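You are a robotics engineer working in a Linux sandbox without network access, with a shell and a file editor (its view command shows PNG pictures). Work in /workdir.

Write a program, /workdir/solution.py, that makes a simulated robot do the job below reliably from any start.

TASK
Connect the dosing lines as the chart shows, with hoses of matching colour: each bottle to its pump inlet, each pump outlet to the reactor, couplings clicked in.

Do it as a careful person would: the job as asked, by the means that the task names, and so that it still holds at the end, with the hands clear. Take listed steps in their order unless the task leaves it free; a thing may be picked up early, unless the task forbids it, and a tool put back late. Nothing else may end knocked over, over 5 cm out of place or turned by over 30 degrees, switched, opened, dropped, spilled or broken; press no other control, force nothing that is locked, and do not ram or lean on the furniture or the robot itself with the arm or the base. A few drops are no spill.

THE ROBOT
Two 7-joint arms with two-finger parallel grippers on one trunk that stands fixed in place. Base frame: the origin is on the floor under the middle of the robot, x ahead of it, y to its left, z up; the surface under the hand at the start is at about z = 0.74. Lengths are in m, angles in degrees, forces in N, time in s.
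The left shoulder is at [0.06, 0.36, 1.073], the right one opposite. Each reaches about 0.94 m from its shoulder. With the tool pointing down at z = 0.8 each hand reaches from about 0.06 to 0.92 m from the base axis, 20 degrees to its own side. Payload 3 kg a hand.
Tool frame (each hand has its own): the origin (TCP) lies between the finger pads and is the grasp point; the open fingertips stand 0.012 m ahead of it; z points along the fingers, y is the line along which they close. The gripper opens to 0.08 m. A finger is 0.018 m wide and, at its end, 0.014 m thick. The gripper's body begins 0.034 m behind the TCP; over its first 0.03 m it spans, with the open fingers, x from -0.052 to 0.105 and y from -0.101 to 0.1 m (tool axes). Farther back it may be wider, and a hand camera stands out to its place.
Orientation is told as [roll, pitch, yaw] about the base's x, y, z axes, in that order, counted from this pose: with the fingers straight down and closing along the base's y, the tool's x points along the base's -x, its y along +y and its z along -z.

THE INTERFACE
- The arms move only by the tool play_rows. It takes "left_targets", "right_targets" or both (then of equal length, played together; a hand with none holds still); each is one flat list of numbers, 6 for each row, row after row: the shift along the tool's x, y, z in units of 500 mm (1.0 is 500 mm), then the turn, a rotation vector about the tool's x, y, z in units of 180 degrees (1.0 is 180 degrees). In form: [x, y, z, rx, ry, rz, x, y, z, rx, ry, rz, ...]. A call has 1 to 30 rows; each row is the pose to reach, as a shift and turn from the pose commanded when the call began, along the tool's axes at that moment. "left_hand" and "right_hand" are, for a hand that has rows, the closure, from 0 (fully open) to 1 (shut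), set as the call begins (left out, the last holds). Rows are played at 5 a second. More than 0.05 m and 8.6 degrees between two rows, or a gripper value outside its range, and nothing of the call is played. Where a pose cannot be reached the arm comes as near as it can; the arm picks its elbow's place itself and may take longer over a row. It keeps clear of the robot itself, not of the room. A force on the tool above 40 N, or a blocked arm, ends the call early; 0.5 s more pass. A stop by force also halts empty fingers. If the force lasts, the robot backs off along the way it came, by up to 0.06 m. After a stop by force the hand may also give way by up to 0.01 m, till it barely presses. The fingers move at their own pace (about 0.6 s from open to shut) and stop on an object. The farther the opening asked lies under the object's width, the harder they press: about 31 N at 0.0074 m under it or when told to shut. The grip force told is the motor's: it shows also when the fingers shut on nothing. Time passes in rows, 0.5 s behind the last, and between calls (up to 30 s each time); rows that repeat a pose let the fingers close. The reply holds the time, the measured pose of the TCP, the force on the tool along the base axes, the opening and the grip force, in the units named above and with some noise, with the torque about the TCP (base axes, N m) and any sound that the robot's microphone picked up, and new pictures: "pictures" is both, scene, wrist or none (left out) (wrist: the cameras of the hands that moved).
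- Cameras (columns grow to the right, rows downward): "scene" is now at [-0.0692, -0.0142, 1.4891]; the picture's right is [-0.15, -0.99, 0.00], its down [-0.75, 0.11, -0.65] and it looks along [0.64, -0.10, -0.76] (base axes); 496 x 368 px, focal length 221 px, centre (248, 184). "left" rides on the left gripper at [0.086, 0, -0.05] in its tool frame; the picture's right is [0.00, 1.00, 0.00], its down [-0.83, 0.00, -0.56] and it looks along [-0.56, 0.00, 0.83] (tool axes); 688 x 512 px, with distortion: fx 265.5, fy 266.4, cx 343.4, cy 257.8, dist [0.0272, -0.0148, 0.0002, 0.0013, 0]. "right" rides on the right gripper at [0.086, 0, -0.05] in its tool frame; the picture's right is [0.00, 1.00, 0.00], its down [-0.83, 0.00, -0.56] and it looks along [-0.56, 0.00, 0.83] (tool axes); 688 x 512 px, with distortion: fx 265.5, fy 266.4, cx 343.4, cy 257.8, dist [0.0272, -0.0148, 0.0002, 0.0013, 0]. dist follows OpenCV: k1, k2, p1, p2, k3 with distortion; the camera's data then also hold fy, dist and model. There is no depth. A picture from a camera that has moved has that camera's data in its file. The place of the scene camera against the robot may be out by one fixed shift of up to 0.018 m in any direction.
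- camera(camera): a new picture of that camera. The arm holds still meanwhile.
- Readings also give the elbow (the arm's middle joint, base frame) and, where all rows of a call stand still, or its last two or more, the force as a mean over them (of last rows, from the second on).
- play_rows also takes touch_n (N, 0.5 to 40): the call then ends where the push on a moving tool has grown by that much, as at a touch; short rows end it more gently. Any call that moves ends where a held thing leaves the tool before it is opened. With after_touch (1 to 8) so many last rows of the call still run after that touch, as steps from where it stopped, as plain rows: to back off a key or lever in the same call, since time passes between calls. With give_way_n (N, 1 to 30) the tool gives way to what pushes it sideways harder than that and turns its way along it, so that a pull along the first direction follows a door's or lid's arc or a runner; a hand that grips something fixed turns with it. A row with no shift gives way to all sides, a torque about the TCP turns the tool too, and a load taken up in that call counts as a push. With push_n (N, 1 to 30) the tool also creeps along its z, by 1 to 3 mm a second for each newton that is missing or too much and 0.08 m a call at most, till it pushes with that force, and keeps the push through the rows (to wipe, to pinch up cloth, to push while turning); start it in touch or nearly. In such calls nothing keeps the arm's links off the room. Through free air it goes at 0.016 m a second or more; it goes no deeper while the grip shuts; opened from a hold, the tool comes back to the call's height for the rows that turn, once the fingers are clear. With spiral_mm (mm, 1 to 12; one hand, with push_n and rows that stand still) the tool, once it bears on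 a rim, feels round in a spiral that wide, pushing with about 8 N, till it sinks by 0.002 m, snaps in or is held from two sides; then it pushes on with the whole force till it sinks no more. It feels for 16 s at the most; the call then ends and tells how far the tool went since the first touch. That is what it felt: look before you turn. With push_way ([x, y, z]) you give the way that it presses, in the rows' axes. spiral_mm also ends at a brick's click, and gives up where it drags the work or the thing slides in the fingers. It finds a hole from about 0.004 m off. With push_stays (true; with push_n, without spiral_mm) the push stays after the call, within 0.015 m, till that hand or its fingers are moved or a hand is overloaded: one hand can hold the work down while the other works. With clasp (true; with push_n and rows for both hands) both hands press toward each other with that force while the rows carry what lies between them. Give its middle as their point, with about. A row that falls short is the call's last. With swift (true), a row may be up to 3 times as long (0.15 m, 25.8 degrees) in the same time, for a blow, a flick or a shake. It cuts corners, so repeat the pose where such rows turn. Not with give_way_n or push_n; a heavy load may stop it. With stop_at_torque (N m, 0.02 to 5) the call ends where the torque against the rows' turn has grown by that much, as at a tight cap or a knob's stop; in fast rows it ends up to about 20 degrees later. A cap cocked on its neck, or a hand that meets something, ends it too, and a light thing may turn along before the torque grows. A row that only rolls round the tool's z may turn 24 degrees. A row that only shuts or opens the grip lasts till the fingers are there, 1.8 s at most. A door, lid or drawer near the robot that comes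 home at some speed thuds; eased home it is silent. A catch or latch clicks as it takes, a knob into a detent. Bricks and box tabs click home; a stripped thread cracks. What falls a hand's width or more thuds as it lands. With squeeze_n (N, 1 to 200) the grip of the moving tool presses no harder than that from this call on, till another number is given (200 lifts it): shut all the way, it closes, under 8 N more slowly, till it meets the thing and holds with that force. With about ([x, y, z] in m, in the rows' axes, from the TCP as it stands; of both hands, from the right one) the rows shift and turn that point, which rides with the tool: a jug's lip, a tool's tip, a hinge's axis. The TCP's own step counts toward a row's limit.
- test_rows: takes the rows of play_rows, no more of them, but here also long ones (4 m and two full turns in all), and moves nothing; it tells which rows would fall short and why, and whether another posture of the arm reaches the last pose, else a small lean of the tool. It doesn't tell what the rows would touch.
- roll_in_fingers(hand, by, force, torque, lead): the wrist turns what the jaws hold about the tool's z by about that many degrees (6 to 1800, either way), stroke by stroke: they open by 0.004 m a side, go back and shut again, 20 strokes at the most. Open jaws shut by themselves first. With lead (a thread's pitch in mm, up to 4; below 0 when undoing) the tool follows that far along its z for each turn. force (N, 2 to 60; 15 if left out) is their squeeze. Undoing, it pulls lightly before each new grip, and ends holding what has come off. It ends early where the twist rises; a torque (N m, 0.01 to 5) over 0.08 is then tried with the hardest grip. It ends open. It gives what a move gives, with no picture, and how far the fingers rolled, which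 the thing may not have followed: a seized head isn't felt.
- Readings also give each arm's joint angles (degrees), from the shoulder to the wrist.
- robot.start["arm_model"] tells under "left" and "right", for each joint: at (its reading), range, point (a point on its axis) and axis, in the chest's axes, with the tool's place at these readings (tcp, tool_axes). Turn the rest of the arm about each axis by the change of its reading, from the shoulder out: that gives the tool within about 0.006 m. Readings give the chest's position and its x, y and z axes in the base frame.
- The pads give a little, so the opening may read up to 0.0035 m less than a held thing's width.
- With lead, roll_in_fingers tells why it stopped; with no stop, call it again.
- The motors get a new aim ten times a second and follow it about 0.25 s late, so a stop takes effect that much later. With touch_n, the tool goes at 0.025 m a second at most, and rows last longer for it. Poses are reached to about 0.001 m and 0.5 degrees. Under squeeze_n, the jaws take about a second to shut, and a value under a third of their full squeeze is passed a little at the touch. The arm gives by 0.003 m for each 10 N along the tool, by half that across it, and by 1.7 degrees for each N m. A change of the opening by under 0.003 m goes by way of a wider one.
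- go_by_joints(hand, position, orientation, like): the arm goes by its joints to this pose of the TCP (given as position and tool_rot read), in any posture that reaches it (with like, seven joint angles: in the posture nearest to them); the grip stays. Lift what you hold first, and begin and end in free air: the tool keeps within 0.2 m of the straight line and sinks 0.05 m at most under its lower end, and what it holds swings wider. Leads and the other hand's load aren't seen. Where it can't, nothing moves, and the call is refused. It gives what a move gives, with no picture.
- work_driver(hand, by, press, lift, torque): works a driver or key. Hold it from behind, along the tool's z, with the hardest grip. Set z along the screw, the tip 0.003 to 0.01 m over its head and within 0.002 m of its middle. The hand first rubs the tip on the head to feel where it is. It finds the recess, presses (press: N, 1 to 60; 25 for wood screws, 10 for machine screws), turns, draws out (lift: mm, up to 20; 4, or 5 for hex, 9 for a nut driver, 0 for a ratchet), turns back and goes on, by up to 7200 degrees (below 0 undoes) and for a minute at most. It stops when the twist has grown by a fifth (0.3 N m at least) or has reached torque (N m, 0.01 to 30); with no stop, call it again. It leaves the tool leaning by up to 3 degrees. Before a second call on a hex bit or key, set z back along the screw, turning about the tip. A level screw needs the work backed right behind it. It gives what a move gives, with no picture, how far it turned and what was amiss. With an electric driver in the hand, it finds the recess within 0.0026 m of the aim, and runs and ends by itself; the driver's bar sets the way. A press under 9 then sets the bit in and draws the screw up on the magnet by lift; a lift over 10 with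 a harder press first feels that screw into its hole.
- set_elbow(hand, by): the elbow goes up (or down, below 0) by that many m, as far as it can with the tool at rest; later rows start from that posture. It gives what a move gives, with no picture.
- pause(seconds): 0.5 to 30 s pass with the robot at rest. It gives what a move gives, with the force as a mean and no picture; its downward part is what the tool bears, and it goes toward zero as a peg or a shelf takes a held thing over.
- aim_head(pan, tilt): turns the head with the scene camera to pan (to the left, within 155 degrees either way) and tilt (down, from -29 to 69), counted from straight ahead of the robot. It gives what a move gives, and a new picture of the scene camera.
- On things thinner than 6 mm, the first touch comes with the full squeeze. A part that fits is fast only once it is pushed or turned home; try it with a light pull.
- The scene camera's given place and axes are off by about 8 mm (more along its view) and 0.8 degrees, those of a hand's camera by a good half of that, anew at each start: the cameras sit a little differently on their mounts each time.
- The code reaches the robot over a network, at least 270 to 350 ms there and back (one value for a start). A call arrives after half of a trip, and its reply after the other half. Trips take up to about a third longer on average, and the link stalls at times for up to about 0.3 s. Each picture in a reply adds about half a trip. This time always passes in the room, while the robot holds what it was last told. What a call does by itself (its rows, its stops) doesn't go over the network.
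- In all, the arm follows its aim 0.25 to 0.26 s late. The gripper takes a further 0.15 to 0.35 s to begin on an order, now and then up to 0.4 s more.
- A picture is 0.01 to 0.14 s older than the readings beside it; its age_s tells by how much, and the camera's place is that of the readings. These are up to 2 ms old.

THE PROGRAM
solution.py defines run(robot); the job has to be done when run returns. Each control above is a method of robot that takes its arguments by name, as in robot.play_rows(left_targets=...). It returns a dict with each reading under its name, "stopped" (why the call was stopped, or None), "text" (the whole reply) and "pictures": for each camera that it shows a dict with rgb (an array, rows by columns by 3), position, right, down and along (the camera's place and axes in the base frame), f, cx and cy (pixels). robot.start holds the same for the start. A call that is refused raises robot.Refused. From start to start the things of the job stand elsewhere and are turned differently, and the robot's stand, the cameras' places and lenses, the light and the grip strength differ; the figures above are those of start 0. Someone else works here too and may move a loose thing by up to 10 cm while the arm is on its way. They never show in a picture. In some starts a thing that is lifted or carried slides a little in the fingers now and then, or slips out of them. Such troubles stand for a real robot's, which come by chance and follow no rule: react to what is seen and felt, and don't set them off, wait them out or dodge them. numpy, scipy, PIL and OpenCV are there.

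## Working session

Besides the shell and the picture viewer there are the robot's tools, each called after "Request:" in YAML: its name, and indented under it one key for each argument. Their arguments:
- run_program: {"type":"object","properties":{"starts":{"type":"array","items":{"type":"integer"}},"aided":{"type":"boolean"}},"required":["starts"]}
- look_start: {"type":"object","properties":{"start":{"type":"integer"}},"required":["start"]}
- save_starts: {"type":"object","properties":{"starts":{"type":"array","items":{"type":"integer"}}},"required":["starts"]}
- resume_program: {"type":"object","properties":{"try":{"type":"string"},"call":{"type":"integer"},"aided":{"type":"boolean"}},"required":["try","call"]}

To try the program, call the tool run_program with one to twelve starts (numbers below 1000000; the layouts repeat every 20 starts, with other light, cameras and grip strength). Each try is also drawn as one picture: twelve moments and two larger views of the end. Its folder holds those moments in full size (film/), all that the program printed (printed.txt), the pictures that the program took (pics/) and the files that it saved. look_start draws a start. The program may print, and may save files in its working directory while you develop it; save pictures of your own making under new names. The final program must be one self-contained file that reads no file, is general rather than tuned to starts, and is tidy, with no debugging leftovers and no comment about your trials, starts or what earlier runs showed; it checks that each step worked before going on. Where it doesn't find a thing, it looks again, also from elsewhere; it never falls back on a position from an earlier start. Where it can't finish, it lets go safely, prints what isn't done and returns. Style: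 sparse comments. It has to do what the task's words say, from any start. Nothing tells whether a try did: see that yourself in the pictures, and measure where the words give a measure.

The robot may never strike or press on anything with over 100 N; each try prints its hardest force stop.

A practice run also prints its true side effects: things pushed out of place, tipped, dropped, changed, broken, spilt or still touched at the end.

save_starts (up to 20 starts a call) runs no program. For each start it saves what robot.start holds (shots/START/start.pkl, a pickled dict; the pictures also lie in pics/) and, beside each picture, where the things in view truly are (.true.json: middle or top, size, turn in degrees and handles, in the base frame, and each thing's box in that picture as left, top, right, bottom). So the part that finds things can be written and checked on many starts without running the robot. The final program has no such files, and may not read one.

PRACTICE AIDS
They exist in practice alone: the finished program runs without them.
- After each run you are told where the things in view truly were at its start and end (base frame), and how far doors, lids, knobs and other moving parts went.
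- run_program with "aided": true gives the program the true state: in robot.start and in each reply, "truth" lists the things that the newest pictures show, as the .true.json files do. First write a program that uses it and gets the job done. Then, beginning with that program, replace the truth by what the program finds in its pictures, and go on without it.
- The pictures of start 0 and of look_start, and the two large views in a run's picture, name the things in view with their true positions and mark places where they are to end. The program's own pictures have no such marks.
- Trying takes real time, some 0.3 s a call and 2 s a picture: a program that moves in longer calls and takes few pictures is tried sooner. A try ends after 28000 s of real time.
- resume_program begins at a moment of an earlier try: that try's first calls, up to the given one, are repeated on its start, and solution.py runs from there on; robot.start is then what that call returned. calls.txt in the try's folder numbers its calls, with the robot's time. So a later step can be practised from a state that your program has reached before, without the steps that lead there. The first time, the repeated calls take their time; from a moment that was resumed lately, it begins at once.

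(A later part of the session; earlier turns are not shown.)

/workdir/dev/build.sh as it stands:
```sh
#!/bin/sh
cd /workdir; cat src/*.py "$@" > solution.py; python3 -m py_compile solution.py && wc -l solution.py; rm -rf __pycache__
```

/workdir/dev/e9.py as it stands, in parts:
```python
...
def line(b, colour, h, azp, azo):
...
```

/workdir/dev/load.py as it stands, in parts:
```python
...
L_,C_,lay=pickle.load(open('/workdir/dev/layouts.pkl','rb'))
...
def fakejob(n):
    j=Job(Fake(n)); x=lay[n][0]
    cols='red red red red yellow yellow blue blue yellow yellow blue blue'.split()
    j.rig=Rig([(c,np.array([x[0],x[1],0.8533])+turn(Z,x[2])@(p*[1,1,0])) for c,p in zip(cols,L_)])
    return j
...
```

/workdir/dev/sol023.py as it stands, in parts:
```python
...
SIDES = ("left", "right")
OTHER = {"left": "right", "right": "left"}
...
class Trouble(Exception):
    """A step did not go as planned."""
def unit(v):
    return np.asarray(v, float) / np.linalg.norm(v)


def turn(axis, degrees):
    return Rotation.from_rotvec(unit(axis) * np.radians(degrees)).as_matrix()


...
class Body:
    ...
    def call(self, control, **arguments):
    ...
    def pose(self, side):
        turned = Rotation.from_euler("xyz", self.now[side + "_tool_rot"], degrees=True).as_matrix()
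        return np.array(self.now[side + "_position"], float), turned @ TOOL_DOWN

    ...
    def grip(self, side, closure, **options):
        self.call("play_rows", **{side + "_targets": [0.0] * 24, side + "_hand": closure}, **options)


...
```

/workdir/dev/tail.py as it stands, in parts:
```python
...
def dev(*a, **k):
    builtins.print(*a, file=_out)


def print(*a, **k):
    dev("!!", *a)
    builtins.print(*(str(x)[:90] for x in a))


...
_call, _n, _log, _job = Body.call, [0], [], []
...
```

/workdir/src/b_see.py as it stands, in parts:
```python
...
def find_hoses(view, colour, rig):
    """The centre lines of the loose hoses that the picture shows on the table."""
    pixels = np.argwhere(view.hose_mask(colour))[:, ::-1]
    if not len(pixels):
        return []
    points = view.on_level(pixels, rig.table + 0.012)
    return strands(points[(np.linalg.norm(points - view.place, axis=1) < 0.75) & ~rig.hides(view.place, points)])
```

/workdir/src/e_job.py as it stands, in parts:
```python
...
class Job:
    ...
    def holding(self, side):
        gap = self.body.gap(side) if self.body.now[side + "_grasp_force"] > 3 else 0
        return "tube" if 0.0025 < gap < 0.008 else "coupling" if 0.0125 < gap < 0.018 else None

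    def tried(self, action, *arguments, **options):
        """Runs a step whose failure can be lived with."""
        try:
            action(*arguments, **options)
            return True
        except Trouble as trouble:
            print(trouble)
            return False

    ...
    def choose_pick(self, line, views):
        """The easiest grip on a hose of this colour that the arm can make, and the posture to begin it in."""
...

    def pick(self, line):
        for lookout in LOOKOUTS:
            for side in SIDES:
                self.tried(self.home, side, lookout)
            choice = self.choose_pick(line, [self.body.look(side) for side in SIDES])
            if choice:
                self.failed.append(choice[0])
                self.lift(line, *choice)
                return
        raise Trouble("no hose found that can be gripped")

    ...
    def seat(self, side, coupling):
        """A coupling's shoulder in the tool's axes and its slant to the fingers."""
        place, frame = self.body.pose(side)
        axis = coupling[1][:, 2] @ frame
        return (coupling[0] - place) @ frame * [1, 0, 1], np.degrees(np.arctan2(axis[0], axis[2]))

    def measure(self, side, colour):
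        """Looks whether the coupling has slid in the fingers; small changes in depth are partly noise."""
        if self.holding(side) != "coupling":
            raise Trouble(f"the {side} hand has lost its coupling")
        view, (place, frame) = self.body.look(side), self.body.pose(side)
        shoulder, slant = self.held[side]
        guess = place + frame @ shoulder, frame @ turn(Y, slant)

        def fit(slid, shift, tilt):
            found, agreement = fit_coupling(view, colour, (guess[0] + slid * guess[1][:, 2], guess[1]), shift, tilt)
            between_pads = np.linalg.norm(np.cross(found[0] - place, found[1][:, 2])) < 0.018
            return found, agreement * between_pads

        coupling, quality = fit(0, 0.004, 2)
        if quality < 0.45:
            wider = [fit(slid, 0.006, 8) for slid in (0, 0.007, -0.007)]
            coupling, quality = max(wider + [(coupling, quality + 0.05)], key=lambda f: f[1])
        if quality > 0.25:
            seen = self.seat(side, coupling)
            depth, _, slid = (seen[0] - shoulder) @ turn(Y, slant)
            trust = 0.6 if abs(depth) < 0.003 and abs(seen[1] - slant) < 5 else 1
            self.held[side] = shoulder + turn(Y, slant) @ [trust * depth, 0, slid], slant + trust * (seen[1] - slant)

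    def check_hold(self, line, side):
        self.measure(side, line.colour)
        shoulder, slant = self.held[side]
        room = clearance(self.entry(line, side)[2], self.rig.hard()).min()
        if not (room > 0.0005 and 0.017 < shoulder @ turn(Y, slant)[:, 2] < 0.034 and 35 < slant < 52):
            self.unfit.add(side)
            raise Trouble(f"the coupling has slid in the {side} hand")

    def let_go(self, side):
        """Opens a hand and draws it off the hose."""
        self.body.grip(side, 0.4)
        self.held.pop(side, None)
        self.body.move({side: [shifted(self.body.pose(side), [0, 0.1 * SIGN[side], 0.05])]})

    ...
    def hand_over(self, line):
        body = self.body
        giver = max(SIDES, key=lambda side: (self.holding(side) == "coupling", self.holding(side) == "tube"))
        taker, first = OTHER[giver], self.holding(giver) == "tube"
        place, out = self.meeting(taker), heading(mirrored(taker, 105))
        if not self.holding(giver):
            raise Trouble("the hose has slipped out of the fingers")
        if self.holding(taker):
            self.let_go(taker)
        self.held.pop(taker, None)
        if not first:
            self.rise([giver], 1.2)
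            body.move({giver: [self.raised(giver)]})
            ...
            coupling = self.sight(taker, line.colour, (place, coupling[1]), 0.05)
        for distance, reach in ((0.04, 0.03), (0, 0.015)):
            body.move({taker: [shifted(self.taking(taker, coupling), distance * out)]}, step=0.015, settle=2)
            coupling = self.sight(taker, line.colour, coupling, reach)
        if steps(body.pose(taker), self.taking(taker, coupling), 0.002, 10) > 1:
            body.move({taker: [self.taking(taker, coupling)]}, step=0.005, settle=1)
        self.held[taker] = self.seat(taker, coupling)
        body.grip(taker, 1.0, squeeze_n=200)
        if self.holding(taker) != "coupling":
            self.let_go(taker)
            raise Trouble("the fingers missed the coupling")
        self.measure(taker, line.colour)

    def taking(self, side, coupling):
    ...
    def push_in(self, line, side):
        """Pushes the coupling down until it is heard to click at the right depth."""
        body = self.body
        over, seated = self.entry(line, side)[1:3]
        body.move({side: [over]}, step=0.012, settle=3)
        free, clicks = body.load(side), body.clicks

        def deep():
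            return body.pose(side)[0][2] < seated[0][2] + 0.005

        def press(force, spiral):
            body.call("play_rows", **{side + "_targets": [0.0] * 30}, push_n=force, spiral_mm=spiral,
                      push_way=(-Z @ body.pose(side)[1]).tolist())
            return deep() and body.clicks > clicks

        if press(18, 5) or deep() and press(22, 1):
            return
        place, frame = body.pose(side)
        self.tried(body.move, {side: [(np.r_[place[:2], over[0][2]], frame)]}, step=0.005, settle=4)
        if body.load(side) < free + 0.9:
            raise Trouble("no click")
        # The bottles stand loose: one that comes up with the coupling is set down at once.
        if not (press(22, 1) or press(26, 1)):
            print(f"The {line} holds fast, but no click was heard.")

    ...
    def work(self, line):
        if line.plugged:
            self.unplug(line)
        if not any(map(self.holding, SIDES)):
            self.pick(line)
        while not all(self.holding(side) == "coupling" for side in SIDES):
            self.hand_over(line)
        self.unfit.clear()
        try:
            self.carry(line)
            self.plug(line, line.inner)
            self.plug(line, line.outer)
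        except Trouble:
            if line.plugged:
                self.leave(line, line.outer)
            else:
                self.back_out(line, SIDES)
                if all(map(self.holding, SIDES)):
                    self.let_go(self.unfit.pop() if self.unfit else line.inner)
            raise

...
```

```bash
cd /workdir && cat src/c_arm.py src/d_rig.py; echo ------; cat dev/tail.py; echo -----; cat dev/x3.py; echo ----; cat dev/t34.py dev/t47.py
```

```text
class Arm:
    """An arm's kinematics, to foresee how its joints go along a path. q holds one posture in each row."""

    def __init__(self, model, chest):
        self.zero = np.array(model["at"])
        self.low, self.high = np.transpose(model["range"])
        self.axes = np.array([unit(a) for a in model["axis"]])
        self.points = np.add(model["point"], chest)
        self.tool = np.add(model["tcp"], chest), Rotation.from_matrix(np.transpose(model["tool_axes"])).as_matrix()

    def forward(self, q):
        """The tool's place and axes, and each joint's point and axis."""
        turns = Rotation.from_rotvec(((q - self.zero)[..., None] * self.axes).reshape(-1, 3), degrees=True).as_matrix()
        frame, origin, points, hinges = np.tile(np.eye(3), (len(q), 1, 1)), 0, [], []
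        for k in range(7):
            points.append(frame @ self.points[k] + origin)
            hinges.append(frame @ self.axes[k])
            frame = frame @ turns[k::7]
            origin = points[-1] - frame @ self.points[k]
        return frame @ self.tool[0] + origin, frame @ self.tool[1], np.stack(points, 1), np.stack(hinges, 1)

    def toward(self, q, pose, rounds):
        """The postures after least joint motion toward the pose, and their margins to the joints' ends."""
        for _ in range(rounds):
            place, frame, points, hinges = self.forward(q)
            miss = np.hstack([pose[0] - place, 0.3 * rotvec(pose[1] @ frame.swapaxes(1, 2))])
            effect = np.concatenate([np.cross(hinges, place[:, None] - points), 0.3 * hinges], 2)
            change = (effect @ np.linalg.solve(effect.swapaxes(1, 2) @ effect + 1e-4 * np.eye(6), miss[..., None]))[..., 0]
            q = q + np.degrees(change / np.maximum(np.abs(change).max(1, keepdims=True) / 0.3, 1))
        margin = np.minimum(q - self.low, self.high - q).min(1)
        return q, np.minimum(margin, 56 - 4000 * np.linalg.norm(miss, axis=1))

    def follow(self, q, path):
        """For each posture at the path's start, the posture at its end and the least margin on the way."""
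        q, least = self.toward(np.atleast_2d(q), path[0], 2)
        for a, b in zip(path, path[1:]):
            for pose in between(a, b, steps(a, b, 0.025, 6)):
                q, margin = self.toward(q, pose, 2)
                least = np.minimum(least, margin)
        return q, least

    def stiff_path(self, q, shift, give):
        """Poses that shift the tool while the wrist's three joints take only a small part in the motion."""
        q, poses, share = q[None].copy(), [], np.array([1, 1, 1, 1, give, give, give])
        for _ in range(17):
            place, frame, points, hinges = self.forward(q)
            poses.append((place[0], frame[0]))
            effect = np.cross(hinges[0], place - points[0]).T * share
            q[0] += np.degrees(share * (effect.T @ np.linalg.solve(effect @ effect.T + 1e-4 * np.eye(3), shift / 16)))
        return poses[::4]

    def best_start(self, usual, path):
        """The posture, with the elbow swung from the usual one, that follows the path best, and its margin."""
        starts = self.toward(usual[None].astype(float), path[0], 15)[0]
        for _ in range(9):
            ends = self.toward(starts[[0, -1]] + np.outer([-5, 5], [-1, 0, 1, 0, 0, 0, 0]), path[0], 3)[0]
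            starts = np.vstack([ends[0], starts, ends[1]])
        least = ndimage.minimum_filter1d(self.follow(starts, path)[1], 3, mode="nearest")
        score = np.minimum(least, 15) - 0.4 * np.abs(np.arange(-9, 10))
        return starts[score.argmax()], score.max()


class Body:
    """The robot's two arms, with their newest readings."""

    def __init__(self, robot):
        self.robot = robot
        self.now = dict(robot.start)
        self.clicks = 0
        self.arms = {side: Arm(robot.start["arm_model"][side], robot.start["chest position"]) for side in SIDES}
        self.gains = {side: white_balance(robot.start["pictures"][side]) for side in SIDES}
        self.fix = {}
        for side in SIDES:
            place, frame = self.pose(side)
            self.fix[side] = np.r_[np.zeros(6), place + frame @ CAMERA - robot.start["pictures"][side]["position"]]

    def call(self, control, **arguments):
        try:
            reply = getattr(self.robot, control)(**arguments)
        except self.robot.Refused as refusal:
            raise Trouble(f"{control} was refused: {refusal}") from None
        self.now.update(reply)
        self.clicks += "snap" in str(reply.get("heard"))
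        return reply

    def pose(self, side):
        turned = Rotation.from_euler("xyz", self.now[side + "_tool_rot"], degrees=True).as_matrix()
        return np.array(self.now[side + "_position"], float), turned @ TOOL_DOWN

    def joints(self, side):
        return np.array(self.now[side + "_joint angles"], float)

    def gap(self, side):
        return self.now[side + "_finger_gap"]

    def load(self, side):
        """The weight that the hand bore when it last stood still."""
        return -self.now[side + "_mean force"][2]

    def view(self, side, reply):
        return View(reply["pictures"][side], self.fix[side], self.gains[side])

    def look(self, side):
        return self.view(side, self.call("camera", camera=side))

    def rows(self, side, poses):
        place, frame = self.pose(side)
        return [float(v) for p, f in poses for v in (*frame.T @ (p - place) / 0.5, *rotvec(frame.T @ f) / np.pi)]

    def reaches(self, side, path):
        return "short" not in self.call("test_rows", **{side + "_targets": self.rows(side, path)})["text"]

    def move(self, paths, step=0.03, settle=0, **options):
        """Moves the hands together along straight lines through the poses of their paths."""
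        lines = {side: [self.pose(side)] for side in paths}
        for k in range(max(map(len, paths.values()))):
            goals = {side: path[min(k, len(path) - 1)] for side, path in paths.items()}
            n = max(steps(lines[side][-1], goal, step, 7) for side, goal in goals.items())
            for side, goal in goals.items():
                lines[side] += between(lines[side][-1], goal, n)
        lines = {side: line[1:] + line[-1:] * settle for side, line in lines.items()}
        count = max(map(len, lines.values()))
        for part in np.array_split(np.arange(count), -(-count // 22)):
            rows = {side + "_targets": self.rows(side, [line[k] for k in part]) for side, line in lines.items()}
            reply = self.call("play_rows", **rows, **options)
            if reply["stopped"]:
                raise Trouble(reply["stopped"])
            for side, line in lines.items():
                if steps(self.pose(side), line[part[-1]], 0.012, 5) > 1:
                    raise Trouble(f"the {side} hand fell short")

    def swing(self, side, pose, like):
        """Goes to a pose in free air by the joints, ending in a known posture."""
        orientation = Rotation.from_matrix(pose[1] @ TOOL_DOWN).as_euler("xyz", degrees=True)
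        reply = self.call("go_by_joints", hand=side, position=pose[0].tolist(), orientation=orientation.tolist(),
                          like=[float(v) for v in like])
        if reply["stopped"]:
            raise Trouble(reply["stopped"])

    def grip(self, side, closure, **options):
        self.call("play_rows", **{side + "_targets": [0.0] * 24, side + "_hand": closure}, **options)


def column(top, radius, depth):
    """Points on the lid and the wall of an upright cylinder."""
    ring = np.array([heading(a) for a in range(0, 360, 20)]) * radius
    return np.vstack([top, top + ring / 2] + [top + ring - d * Z for d in np.arange(0, depth + 1e-6, 0.012)])


def arch(a, b):
    """Points along a hose that stands plugged into two ports."""
    t = np.radians(np.linspace(0, 180, 33))[:, None]
    rise = 0.14 - 0.25 * max(np.linalg.norm(b - a) - 0.07, 0)
    bow = a + (b - a) * (1 - np.cos(t)) / 2 + Z * (COUPLING + rise * np.sin(t) ** 0.6)
    return np.vstack([bow] + [end + np.outer(np.arange(COUPLING, 0.08, 0.008), Z) for end in (a, b)])


class Line:
    """One connection: the hand on its side serves the bottle or the reactor, the other hand the pump."""

    def __init__(self, colour, side, pump, outer):
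        self.colour, self.outer, self.inner = colour, side, OTHER[side]
        self.ports = {self.inner: pump, self.outer: outer}
        self.plugged = set()

    def __str__(self):
        return f"{self.colour} line on the {self.outer} of the pump"


class Rig:
    """The lines in their working order, and what stands in the hands' way."""

    def __init__(self, ports):
        self.lines = []
        for colour in COLOURS:
            points = sorted((point for c, point in ports if c == colour), key=lambda p: p[1])
            self.lines += [Line(colour, "left", points[2], points[3]), Line(colour, "right", points[1], points[0])]
        self.centre = np.mean([line.ports[line.inner] for line in self.lines], axis=0)
        self.table = self.centre[2] - PORT_HEIGHT
        cramped = "left" if self.centre[1] > 0 else "right"
        row = {line.colour: line.ports[line.inner][0] for line in self.lines}
        self.lines.sort(key=lambda line: (-row[line.colour], line.inner != cramped))

        heights = np.arange(0, 0.27, 0.015)
        chart = [(self.centre[0] + 0.12 + h / 2, self.centre[1] + v, SURFACE + h) for h in heights for v in np.arange(-0.3, 0.31, 0.015)]
        tops = [point for _, point in ports]
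        middles = [(a.ports[a.inner] + b.ports[b.inner]) / 2 for a, b in zip(self.lines[::2], self.lines[1::2])]
        self.fixed = np.vstack([chart] + [column(p, 0.01, 0) for p in tops] + [column(p - 0.012 * Z, 0.037, 0.1) for p in tops + middles])

    def hard(self):
        couplings = [column(line.ports[side] + 0.03 * Z, 0.008, 0.024) for line in self.lines for side in line.plugged]
        return np.vstack([self.fixed] + couplings)

    def soft(self):
        return np.vstack([self.fixed[:1]] + [arch(*line.ports.values()) for line in self.lines if len(line.plugged) == 2])

    def hides(self, eye, points):
        """Whether the lines of sight to the points pass the rig, its hoses or the chart."""
        hidden = np.zeros(len(points), bool)
        for low, high in (((-0.095, -0.22, -0.2), (0.12, 0.2, 0.17)), ((0.12, -0.36, -0.2), (0.6, 0.36, 0.17))):
            t = (self.centre + np.array([low, high])[:, None] - eye) / (points - eye + 1e-12)
            hidden |= np.maximum(t.min(0).max(1), 0) < np.minimum(t.max(0).min(1), 1)
        return hidden
------


# ---- development only
import builtins, copy, glob, pickle, sys, time
_out = open("dev.txt", "w", buffering=1)


def dev(*a, **k):
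    builtins.print(*a, file=_out)


def print(*a, **k):
    dev("!!", *a)
    builtins.print(*(str(x)[:90] for x in a))


np.set_printoptions(linewidth=250, suppress=True, precision=4)
_call, _n, _log, _job = Body.call, [0], [], []


def _logged(self, control, **a):
    who = [f.f_code.co_name for f in (sys._getframe(k) for k in range(1, 6)) if f.f_code.co_name not in ("move", "tried", "<listcomp>", "wrapped", "_logged", "swing", "grip", "faulty", "<genexpr>")][:2]
    r = _call(self, control, **a)
    _n[0] += 1
    sides = [s for s in SIDES if s + "_targets" in a or s in (a.get("hand"), a.get("camera"))]
    stop = (r.get("stopped") or "")
    for k, v in (("it sank and bears again", "SANK"), ("changed by as much as was asked", "TOUCH")):
        stop = v if k in stop else stop
    if control not in ("camera", "test_rows"):
        dev("  #%d %.1f %s%s" % (_n[0], self.now["clock"], "/".join(who[::-1]), "~" * (control == "go_by_joints")), " ".join("%s %s q%s F%s g%.4f" % (s[0], np.round(self.now[s + "_position"], 3), np.round(self.joints(s)).astype(int), np.round(self.now[s + "_contact_force"]).astype(int), self.gap(s)) for s in sides),
              r.get("heard") or "", stop[:250], [v for k, v in r.items() if "since the first" in k] or "", flush=True)
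    if control == "test_rows" and "short" in r["text"]:
        dev("  #%d test" % _n[0], sides, r["text"][:300].replace("\n", " "))
    j = _job[0]
    state = dict(held=dict(j.held), azimuth=dict(j.azimuth), unfit=set(j.unfit), plugged=j.rig and [set(l.plugged) for l in j.rig.lines])
    _log.append((_n[0], control, who, {k: v for k, v in self.now.items() if k not in ("pictures", "arm_model", "text")}, state))
    return r


Body.call = _logged


def _true(job, colour, shoulder, axis):
    k = [t for t in job.body.now.get("truth", []) if t["name"] == colour + " coupling"]
    if not k:
        return ""
    t = min(k, key=lambda t: np.linalg.norm(np.array(t["centre"]) - shoulder))
    return "err %s true tilt %s" % (((shoulder - 0.006 * axis - t["centre"]) * 1000).round(1), t.get("tilt"))


def _wrap(cls, name, after):
    f = getattr(cls, name)

    def wrapped(self, *a, **k):
        r = f(self, *a, **k)
        after(self, r, *a)
        return r
    setattr(cls, name, wrapped)


def _measured(j, r, side, colour):
    p, A = j.body.pose(side)
    sh, sl = j.held[side]
    dev("    held #%d" % _n[0], side, "s %.4f out %.4f slant %.1f" % (sh @ turn(Y, sl)[:, 2], -sh @ turn(Y, sl)[:, 0], sl), _true(j, colour, p + A @ sh, A @ turn(Y, sl)[:, 2]), "q", np.round([q for q, _ in _q[-4:]], 2),
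          "seen", [("%.4f %.1f" % (-x[0] @ turn(Y, sl)[:, 0], x[1])) for x in [j.seat(side, max(_q, key=lambda q: q[0])[1])]][0])
    del _q[:]


_q, _fit = [], fit_coupling


def fit_coupling(*a):
    r = _fit(*a)
    _q.append((r[1], r[0]))
    return r


def _sighted(j, r, side, colour, *a):
    dev("    sight #%d" % _n[0], r[0], "tilt %.1f" % np.degrees(np.arccos(-r[1][2, 2])), _true(j, colour, r[0], r[1][:, 2]), "q %.2f" % max(q for q, _ in _q))
    del _q[:]


_wrap(Job, "measure", _measured)
_wrap(Job, "sight", _sighted)
_wrap(Job, "survey", lambda j, r: dev("RIG", j.rig.centre, *[(1000 * j.body.fix[s]).round(1) for s in SIDES]))
_wrap(Job, "choose_azimuths", lambda j, r, line: dev("LINE", line, j.azimuth, "wall", time.strftime("%H:%M:%S")))
_wrap(Job, "choose_pick", lambda j, r, line, hoses: dev("    pick #%d" % _n[0], [(h[0][:2].round(3).tolist(), len(h)) for h in hoses], r and (r[0].side, r[0].grip[0], r[0].arc, r[0].lean, round(r[0].twist), r[1].round())))
_wrap(Arm, "best_start", lambda j, r, *a: sys._getframe(2).f_code.co_name in ("hand_over", "unplug") and dev("    posture", r[0].round(), round(r[1])))


def _resumed(robot):
    now = dict(robot.start)
    saved = pickle.load(open("/workdir/runs/%s/log.pkl" % RESUME[0], "rb"))
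    hits = [l for l in saved["log"] if l[0] == RESUME[1]]
    _log.extend(l for l in saved["log"] if l[0] <= RESUME[1])
    dev("RESUMED", RESUME, hits[0][3]["left_position"], now["left_position"], hits[0][3]["right_position"], now["right_position"])
    robot.start = saved["start"]
    job = Job(robot)
    job.body.now.update(now)
    job.body.fix, job.rig = saved["fix"], Rig(saved["ports"])
    state = hits[0][4]
    job.held, job.azimuth, job.unfit = state["held"], state["azimuth"], state["unfit"]
    for line, plugged in zip(job.rig.lines, state["plugged"]):
        line.plugged = plugged
    _n[0] = hits[0][0]
    return job


def run(robot):
    dev("wall", time.strftime("%H:%M:%S"))
    fresh = robot.start["clock"] == 0
    job = Job(robot) if fresh else _resumed(robot)
    _job.append(job)
    try:
        (globals().get("fresh_run", Job.run) if fresh else resumed_run)(job)
    finally:
        dev("wall", time.strftime("%H:%M:%S"))
        start = dict(robot.start, pictures={s: {"position": robot.start["pictures"][s]["position"]} for s in SIDES})
        pickle.dump(dict(start=start, fix=job.body.fix, ports=job.rig and [(l.colour, p) for l in job.rig.lines for p in l.ports.values()], log=_log), open("log.pkl", "wb"))
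-----


# fault injection for testing the recovery code
def _drop(job, side, tag):
    dev("FAULT", tag, side)
    job.body.call("play_rows", **{side + "_targets": [0.0] * 12, side + "_hand": 0.6})
    job.body.call("play_rows", **{side + "_targets": [0.0] * 24, side + "_hand": 1.0})


def fresh_run(job):
    _, _, lay = pickle.load(open("/workdir/dev/layouts.pkl", "rb"))
    job.survey()
    k = int(np.argmin([np.linalg.norm(l[0][:2] - job.rig.centre[:2]) for l in lay]))
    kinds = ["lift", "carry_outer", "after_inner", "shown", "carry_inner", "raised"]
    plan = {i: kinds[(k + i // 2 * 2 + i // 2) % 6] for i in range(k % 2, 6, 2)}
    dev("PLAN", k, plan)
    move, cur = Body.move, [None]

    def due(kind):
        if plan.get(cur[0]) == kind:
            del plan[cur[0]]
            return True

    def faulty(self, paths, *a, **o):
        who = sys._getframe(1).f_code.co_name
        line = job.rig.lines[cur[0]]
        if who == "grip_tube" and len(list(paths.values())[0]) == 4:
            side = list(paths)[0]
            if due("lift"):
                move(self, {side: paths[side][:1] + [between(*paths[side][:2], 2)[0]]})
                _drop(job, side, "lift")
                raise Trouble("a held thing left the tool")
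            move(self, paths, *a, **o)
            if due("shown"):
                _drop(job, side, "shown")
                raise Trouble("a held thing left the tool")
            return
        move(self, paths, *a, **o)
        if who == "hand_over" and len(paths) == 1 and self.pose(list(paths)[0])[0][2] > 1.25 and job.holding(list(paths)[0]) == "coupling" and due("raised"):
            _drop(job, list(paths)[0], "raised")
            raise Trouble("a held thing left the tool")
        if who == "carry" and not o.get("settle"):
            for kind, side in (("carry_outer", line.outer), ("carry_inner", line.inner)):
                if due(kind):
                    _drop(job, side, kind)
                    raise Trouble("a held thing left the tool")
        if who == "tried" and sys._getframe(2).f_code.co_name == "plug" and list(paths) == [line.outer] and due("after_inner"):
            _drop(job, line.outer, "after_inner")

    Body.move = faulty
    for cur[0], line in enumerate(job.rig.lines):
        job.connect(line)
    job.tried(job.inspect)
    builtins.print("DONE", [len(l.plugged) for l in job.rig.lines])
----
exec(open('/workdir/dev/rl.py').read())
import sys
def hose_lines(t,shift=np.zeros(3)):
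    a,b=np.array(t['corners'][0]),np.array(t['corners'][2]); a[2]=b[2]=0.7505
    d=unit(b-a); h=a+shift-d*0.037+np.arange(78)[:,None]*0.005*d
    return [h,h[::-1]]
t0=time.time()
for n in range(20):
    j=fakejob(n); row=[]
    for i,line in enumerate(j.rig.lines[::2]):
        for l in j.rig.lines: l.plugged=set()
        for l in j.rig.lines[:2*i+1]: l.plugged=set(SIDES)
        for t in lay[n][1]:
            if t['name'].startswith(line.colour):
                r=j.choose_pick(j.rig.lines[2*i+1],hose_lines(t))
                row.append('%s%s:'%(line.colour[0],'L' if t['centre'][1]>j.rig.centre[1] else 'R')+('%s %.3f %3d %4d'%(r[0].side[0],r[0].arc,r[0].lean,r[0].twist) if r else '   NONE         '))
    print('%2d'%n,*row,sep=' | ')
print(time.time()-t0)
exec(open('/workdir/dev/rl.py').read())
from multiprocessing import Pool
cv2.setNumThreads(1)
cases=[('022_start0',216,3),('022_start2',261,3),('022_start3',106,1),('022_start5',105,1),('022_start5',423,5),('022_start17',106,1),('022_start17',572,5),('022_start7',321,3),('022_start3',503,5)]
def one(c):
    run,n,i=c
    L,cam=camlist(run); j=fakejob(int(run.split('start')[1])%20); j.rig=Rig(L['ports'])
    st=[l for l in L['log'] if l[0]==n][0]
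    for l,p in zip(j.rig.lines,st[4]['plugged']): l.plugged=p
    line=j.rig.lines[i]; out=[]
    for m in (n,n+4,n+8):
        if m not in cam or m+1 not in cam: continue
        views=[bview(dict(run=run,k=cam[k][0],side=cam[k][1],fix=L['fix'][cam[k][1]])) for k in (m,m+1)]
        t=time.time(); r=j.choose_pick(line,views)
        out.append('   %s %s %.0fs'%([(h[0][:2].round(2).tolist(),len(h)) for v in views for h in find_hoses(v,line.colour,j.rig)],r and (r[0][:4],r[0].grip[0],round(r[0].twist),round(j.room(r[0]),3),r[1].round()),time.time()-t))
        if r: break
    return '%s %s %s\n'%(run,n,line)+'\n'.join(out)
with Pool(2) as p: print('\n'.join(p.map(one,cases)))
```

View /workdir/start0/pics/000_scene.png

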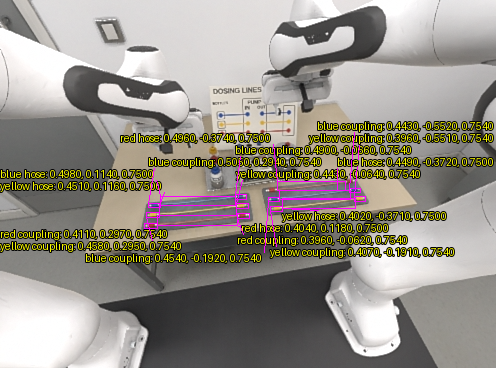

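```bash
cd /workdir && python3 - <<'EOF'
p='src/e_job.py'; s=open(p).read()
def rep(a,b):
    global s
    assert s.count(a)==1,(s.count(a),a)
    s=s.replace(a,b)
rep('''    def tried(self, action''','''    def ready(self, side):
        """Whether a hand holds a coupling in the grip that plugs it in."""
        return side in self.held and self.holding(side) == "coupling"

    def tried(self, action''')
rep('''    def pick(self, line):
        for lookout''','''    def pick(self, line):
        self.held.clear()
        for lookout''')
rep('''        """Looks whether the coupling has slid in the fingers; small changes in depth are partly noise."""''',
    '''        """Looks where the coupling sits in the fingers and tells whether it was seen; small changes in depth are partly noise."""''')
rep('''        if quality > 0.25:
            seen = self.seat(side, coupling)
            depth, _, slid = (seen[0] - shoulder) @ turn(Y, slant)
            trust = 0.6 if abs(depth) < 0.003 and abs(seen[1] - slant) < 5 else 1
            self.held[side] = shoulder + turn(Y, slant) @ [trust * depth, 0, slid], slant + trust * (seen[1] - slant)
''','''        if quality < 0.28:
            return False
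        seen = self.seat(side, coupling)
        depth, _, slid = (seen[0] - shoulder) @ turn(Y, slant)
        trust = 0.6 if abs(depth) < 0.003 and abs(seen[1] - slant) < 5 else 1
        self.held[side] = shoulder + turn(Y, slant) @ [trust * depth, 0, slid], slant + trust * (seen[1] - slant)
        return True
''')
rep('''        self.measure(side, line.colour)
        shoulder, slant = self.held[side]
''','''        seen = self.measure(side, line.colour) or self.measure(side, line.colour)
        shoulder, slant = self.held[side]
''')
rep('''        if not (room > 0.0005 and''','''        if not (seen and room > 0.0005 and''')
rep('''        giver = max(SIDES, key=lambda side: (self.holding(side) == "coupling", self.holding(side) == "tube"))
        taker, first = OTHER[giver], self.holding(giver) == "tube"
''','''        giver = max(SIDES, key=lambda side: (self.ready(side), bool(self.holding(side))))
        taker, first = OTHER[giver], not self.ready(giver)
''')
rep('''        if self.holding(taker) != "coupling":
            self.let_go(taker)
            raise Trouble("the fingers missed the coupling")
        self.measure(taker, line.colour)
''','''        if not (self.ready(taker) and self.measure(taker, line.colour)):
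            self.let_go(taker)
            raise Trouble("the fingers missed the coupling")
''')
rep('''        def deep():
            return body.pose(side)[0][2] < seated[0][2] + 0.005

        def press(force, spiral):
            body.call("play_rows", **{side + "_targets": [0.0] * 30}, push_n=force, spiral_mm=spiral,
                      push_way=(-Z @ body.pose(side)[1]).tolist())
            return deep() and body.clicks > clicks

        if press(18, 5) or deep() and press(22, 1):
            return
''','''        def sunk(within):
            off = body.pose(side)[0] - seated[0]
            return off[2] < 0.005 and np.linalg.norm(off[:2]) < within

        def press(force, **options):
            body.call("play_rows", **{side + "_targets": [0.0] * 30}, push_n=force, push_way=(-Z @ body.pose(side)[1]).tolist(), **options)
            return sunk(0.015) and body.clicks > clicks

        if press(18, spiral_mm=5) or sunk(0.007) and press(22, spiral_mm=1):
            press(18)
            return
''')
rep('''        if not (press(22, 1) or press(26, 1)):''','''        if not (press(22, spiral_mm=1) or press(26, spiral_mm=1)):''')
rep('''        while not all(self.holding(side) == "coupling" for side in SIDES):''','''        while not all(map(self.ready, SIDES)):''')
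rep('''                if all(map(self.holding, SIDES)):''','''                if all(map(self.ready, SIDES)):''')
open(p,'w').write(s)

p='dev/tail.py'; s=open(p).read()
rep('''lambda j, r, line, hoses: dev("    pick #%d" % _n[0], [(h[0][:2].round(3).tolist(), len(h)) for h in hoses], r and (r[0].side, r[0].grip[0], r[0].arc, r[0].lean, round(r[0].twist), r[1].round())))''',
'''lambda j, r, line, views: dev("    pick #%d" % _n[0], [(h[0][:2].round(3).tolist(), len(h)) for v in views for h in find_hoses(v, line.colour, j.rig)], r and (r[0].side, r[0].grip[0], r[0].arc, r[0].lean, r[0].skew, round(r[0].twist), r[1].round())))''')
open(p,'w').write(s)
p='dev/x3.py'; s=open(p).read()
rep('"grip_tube"','"lift"')
open(p,'w').write(s)
EOF
cat dev/rl.py dev/load.py; cat dev/t43.py dev/t44.py
```

```text
exec(open('/workdir/dev/load.py').read())
def runlog(run): return pickle.load(open('/workdir/runs/%s/log.pkl'%run,'rb'))
def camlist(run):
    """call number -> (picture number, side)"""
    L=runlog(run); cams=[l for l in L['log'] if l[1]=='camera']
    ps=[p for p in pics(run) if p[0]>0]
    assert len(ps)>=len(cams)-1,(len(ps),len(cams))
    return L,{c[0]:p for c,p in zip(cams,ps)}
_g={}
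def bview(e,wb=True):
    key=e['run'],e['side']
    if key not in _g: _g[key]=white_balance(pic(e['run'],0,e['side']))
    return View(pic(e['run'],e['k'],e['side']),e['fix'],_g[key] if wb else np.ones(3,np.float32))
import glob,pickle,time,json
for f in sorted(glob.glob('/workdir/src/*.py')): exec(compile(open(f).read(),f,'exec'))
np.set_printoptions(linewidth=220,suppress=True,precision=3)
L_,C_,lay=pickle.load(open('/workdir/dev/layouts.pkl','rb'))
class Fake:
    Refused=Exception
    def __init__(s,n): s.start=pickle.load(open('/workdir/shots/%d/start.pkl'%n,'rb'))
    def test_rows(s,**k): return {'text':'ok'}
def fakejob(n):
    j=Job(Fake(n)); x=lay[n][0]
    cols='red red red red yellow yellow blue blue yellow yellow blue blue'.split()
    j.rig=Rig([(c,np.array([x[0],x[1],0.8533])+turn(Z,x[2])@(p*[1,1,0])) for c,p in zip(cols,L_)])
    return j
from PIL import Image
def pic(run,n,side):
    f=glob.glob('/workdir/runs/%s/pics/%03d_%s.png'%(run,n,side))[0]
    d=json.load(open(f[:-4]+'.json')); d['rgb']=np.array(Image.open(f).convert('RGB')); return d
def pics(run):
    return sorted((int(f.split('/')[-1][:3]),f.split('_')[-1][:-4]) for f in glob.glob('/workdir/runs/%s/pics/*.png'%run))
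exec(open('/workdir/dev/rl.py').read())
import sys,collections
R=[]
for d in sorted(glob.glob('/workdir/runs/02[12]_start*')+glob.glob('/workdir/runs/019_start*')):
    run=d.split('/')[-1]; L=runlog(run); log=L['log']
    for i,(n,control,who,now,state) in enumerate(log):
        if control=='play_rows' and ('press' in who or 'push_in' in who) and 'snap' in str(now.get('heard')) and 'snap' not in str(log[i-1][3].get('heard')) or (control=='play_rows' and 'press' in who and 'snap' in str(now.get('heard'))):
            prev=log[i-1][3]
            s=max(SIDES,key=lambda s:prev[s+'_position'][2]-now[s+'_position'][2])
            p=np.array(now[s+'_position'])
            def near(now):
                c=[t for t in now['truth'] if 'coupling' in t['name'] and np.linalg.norm(np.array(t['centre'])-p)<0.03]
                return (c[0]['centre'][2],c[0]['tilt']) if c else None
            seq=[near(l[3]) for l in log[i:]]
            seq=[x for x in seq if x]
            if seq: R.append((run,n,s,seq[0],seq[min(1,len(seq)-1)],seq[min(3,len(seq)-1)],seq[-1],[v for k,v in now.items() if 'since the first' in k and s in k]))
print(len(R),collections.Counter((r[3][0],r[6][0]) for r in R))
print(collections.Counter(r[6][1] for r in R))
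for r in R:
    if r[3][0]>0.8605 or r[6][0]>0.8605 or r[6][1]>3: print(r)
exec(open('/workdir/dev/rl.py').read())
import sys,collections
R=collections.defaultdict(list)
for d in sorted(glob.glob('/workdir/runs/%s_start*'%sys.argv[1])):
    run=d.split('/')[-1]; L=runlog(run); log=L['log']; rig=Rig(L['ports'])
    for i,(n,control,who,now,state) in enumerate(log):
        if control=='play_rows' and 'press' in who and 'press' not in log[i-1][2] and log[i-2][1]=='camera':
            prev=log[i-1][3]
            s=max(SIDES,key=lambda s:prev[s+'_position'][2]-now[s+'_position'][2])
            p=np.array(prev[s+'_position'])
            c=[t for t in prev['truth'] if 'coupling' in t['name'] and np.linalg.norm(np.array(t['centre'])-p)<0.03]
            if not c: continue
            c=c[0]; line=min(rig.lines,key=lambda l:np.linalg.norm(l.ports[s]-p)); port=line.ports[s]
            fin=[t['centre'] for l in log[i:] for t in l[3]['truth'] if t['name']==c['name'] and np.linalg.norm(np.array(t['centre'])-port-0.007*Z)<0.008]
            if not fin: continue
            trav=[v for k,v in now.items() if 'since the first' in k and s in k]
            key=(line.colour,line.outer,'pump' if s==line.inner else 'outer')
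            R[key].append(np.r_[1000*(np.array(c['centre'])-port)[:2],1000*(np.array(fin[-1])-port)[:2],c['tilt'],1000*np.array(trav[0][:2])])
            if np.linalg.norm(trav[0][:2])>0.003: print(run,n,key,R[key][-1].round(1),prev[s+'_contact_force'],state['azimuth'][s])
for k,v in sorted(R.items()):
    v=np.array(v); print(k,len(v),'aim',v[:,:2].mean(0).round(1),v[:,:2].std(0).round(1),'port',v[:,2:4].mean(0).round(1),v[:,2:4].std(0).round(1),'tilt',v[:,4].mean().round(1),v[:,4].max(),'travel',np.linalg.norm(v[:,5:],axis=1).mean().round(1))
```

```bash
cd /workdir && cat > dev/t34.py <<'EOF'
exec(open('/workdir/dev/rl.py').read())
import sys
from multiprocessing import Pool
def hose_lines(t,shift=np.zeros(3)):
    a,b=np.array(t['corners'][0]),np.array(t['corners'][2]); a[2]=b[2]=0.7505
    d=unit(b-a); h=a+shift-d*0.037+np.arange(78)[:,None]*0.005*d
    return [h,h[::-1]]
def find_hoses(view,colour,rig): return [h for t in view if t['name'].startswith(colour) for h in hose_lines(t)]
t0=time.time()
def one(n):
    j=fakejob(n); row=[]
    for i,line in enumerate(j.rig.lines[::2]):
        for l in j.rig.lines: l.plugged=set()
        for l in j.rig.lines[:2*i+1]: l.plugged=set(SIDES)
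        for t in lay[n][1]:
            if t['name'].startswith(line.colour):
                r=j.choose_pick(j.rig.lines[2*i+1],[[t]+[u for u in lay[n][1] if not u['name'].startswith(line.colour)]])
                row.append('%s%s:'%(line.colour[0],'L' if t['centre'][1]>j.rig.centre[1] else 'R')+('%s %.3f %3d %3d %4d'%(r[0].side[0],r[0].arc,r[0].lean,r[0].skew,r[0].twist) if r else '   NONE         '))
    return '%2d '%n+' | '.join(row)
with Pool(2) as p: print('\n'.join(p.map(one,range(20))))
print(time.time()-t0)
EOF
nproc; OMP_NUM_THREADS=1 OPENBLAS_NUM_THREADS=1 python3 dev/t34.py; sh dev/build.sh dev/tail.py dev/x3.py
```

```text
2
 0 bL:l 0.060   0   0    2 | bR:r 0.060   0   0   -6 | yL:l 0.060   0   0    2 | yR:r 0.060   0   0   -6 | rL:l 0.060   0   0    2 | rR:r 0.060   0   0   -6
 1 bL:l 0.060  15   0    5 | bR:l 0.060   0   0    5 | yL:r -0.020   0   0   -4 | yR:l 0.060   0   0    5 | rL:r 0.060   0   0   -4 | rR:r 0.060   0   0   -4
 2 bL:l 0.060   0   0    2 | bR:l 0.060   0   0    4 | yL:r 0.030   0   0   -7 | yR:l 0.060   0   0    4 | rL:r 0.060   0   0   -7 | rR:r 0.060   0   0   -5
 3 bL:l 0.060   0   0    4 | bR:l 0.060   0   0    8 | yL:r 0.060   0   0  174 | yR:l 0.060   0   0    8 | rL:r 0.060   0   0   -5 | rR:r 0.060   0   0   -1
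 4 bL:l 0.060   0   0    3 | bR:l 0.080   0   0    5 | yL:r 0.060   0   0  173 | yR:l 0.060   0   0    5 | rL:r 0.060   0   0   -6 | rR:r 0.060   0   0   -5
 5 bL:l 0.060   0   0    2 | bR:l 0.060   0   0    5 | yL:r 0.060   0   0  172 | yR:l 0.060   0   0    5 | rL:r 0.060   0   0   -7 | rR:r 0.060   0   0   -4
 6 bL:l 0.060   0   0    5 | bR:l 0.060   0   0    2 | yL:l 0.080 -15   0    5 | yR:l 0.060   0   0    2 | rL:r 0.060   0   0   -5 | rR:r 0.060   0   0   -7
 7 bL:l 0.060   0   0    3 | bR:r 0.030   0   0   -2 | yL:l 0.060   0   0    3 | yR:l 0.060   0   0    7 | rL:r 0.060   0   0   -6 | rR:r 0.060   0   0   -2
 8 bL:l 0.060   0   0    4 | bR:r 0.045   0   0   -5 | yL:l 0.060   0   0    4 | yR:l 0.060   0   0    4 | rL:r 0.060   0   0   -5 | rR:r 0.060   0   0   -5
 9 bL:l 0.060 -15   0    6 | bR:l 0.060   0   0    5 | yL:r 0.060   0   0  176 | yR:l 0.060   0   0    5 | rL:r 0.060   0   0   -3 | rR:r 0.060   0   0   -5
10 bL:l 0.060   0   0    7 | bR:l 0.060   0   0    5 | yL:l 0.060   0   0    7 | yR:l 0.060   0   0    5 | rL:r 0.060   0   0   -2 | rR:r 0.060   0   0   -5
11 bL:l 0.060   0   0    5 | bR:l 0.060   0   0    4 | yL:r 0.060   0   0  175 | yR:l 0.060   0   0    4 | rL:r 0.060   0   0   -4 | rR:r 0.060 -15   0   -5
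12 bL:l 0.060   0   0    5 | bR:l 0.060   0   0    6 | yL:r 0.060   0   0  175 | yR:l 0.060   0   0    6 | rL:r 0.060   0   0   -4 | rR:r 0.060   0   0   -3
13 bL:l 0.060   0   0    3 | bR:l 0.060   0   0    6 | yL:r 0.060   0   0  173 | yR:l 0.060   0   0    6 | rL:r 0.060   0   0   -6 | rR:r 0.060   0   0   -3
14 bL:l 0.060   0   0    7 | bR:r 0.060  15   0   -3 | yL:l 0.060 -15   0    7 | yR:l 0.060   0   0    6 | rL:r 0.060   0   0   -2 | rR:r 0.060   0   0   -3
15 bL:l 0.060   0   0    3 | bR:r 0.060   0   0   -5 | yL:l 0.060   0   0    3 | yR:l 0.060   0   0    5 | rL:r 0.060   0   0   -6 | rR:r 0.060   0   0   -5
16 bL:l 0.060   0   0    2 | bR:r 0.060   0   0   -5 | yL:l 0.060   0   0    2 | yR:l 0.060   0   0    4 | rL:r 0.060   0   0   -7 | rR:r 0.060   0   0   -5
17 bL:l 0.060   0   0    4 | bR:r 0.060   0   0   -6 | yL:l 0.060   0   0    4 | yR:r 0.060   0   0   -6 | rL:l 0.060   0   0    4 | rR:r 0.060   0   0   -6
18 bL:l 0.060   0   0    6 | bR:r 0.060   0   0   -5 | yL:l 0.060   0   0    6 | yR:l 0.060   0   0    5 | rL:r 0.060   0   0   -3 | rR:r 0.060   0   0   -5
19 bL:l 0.060 -15   0    5 | bR:l 0.060   0   0    4 | yL:r 0.060   0   0  175 | yR:l 0.060   0   0    4 | rL:r 0.060   0   0   -4 | rR:r 0.060   0   0   -5
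12.948093175888062
1250 solution.py
```

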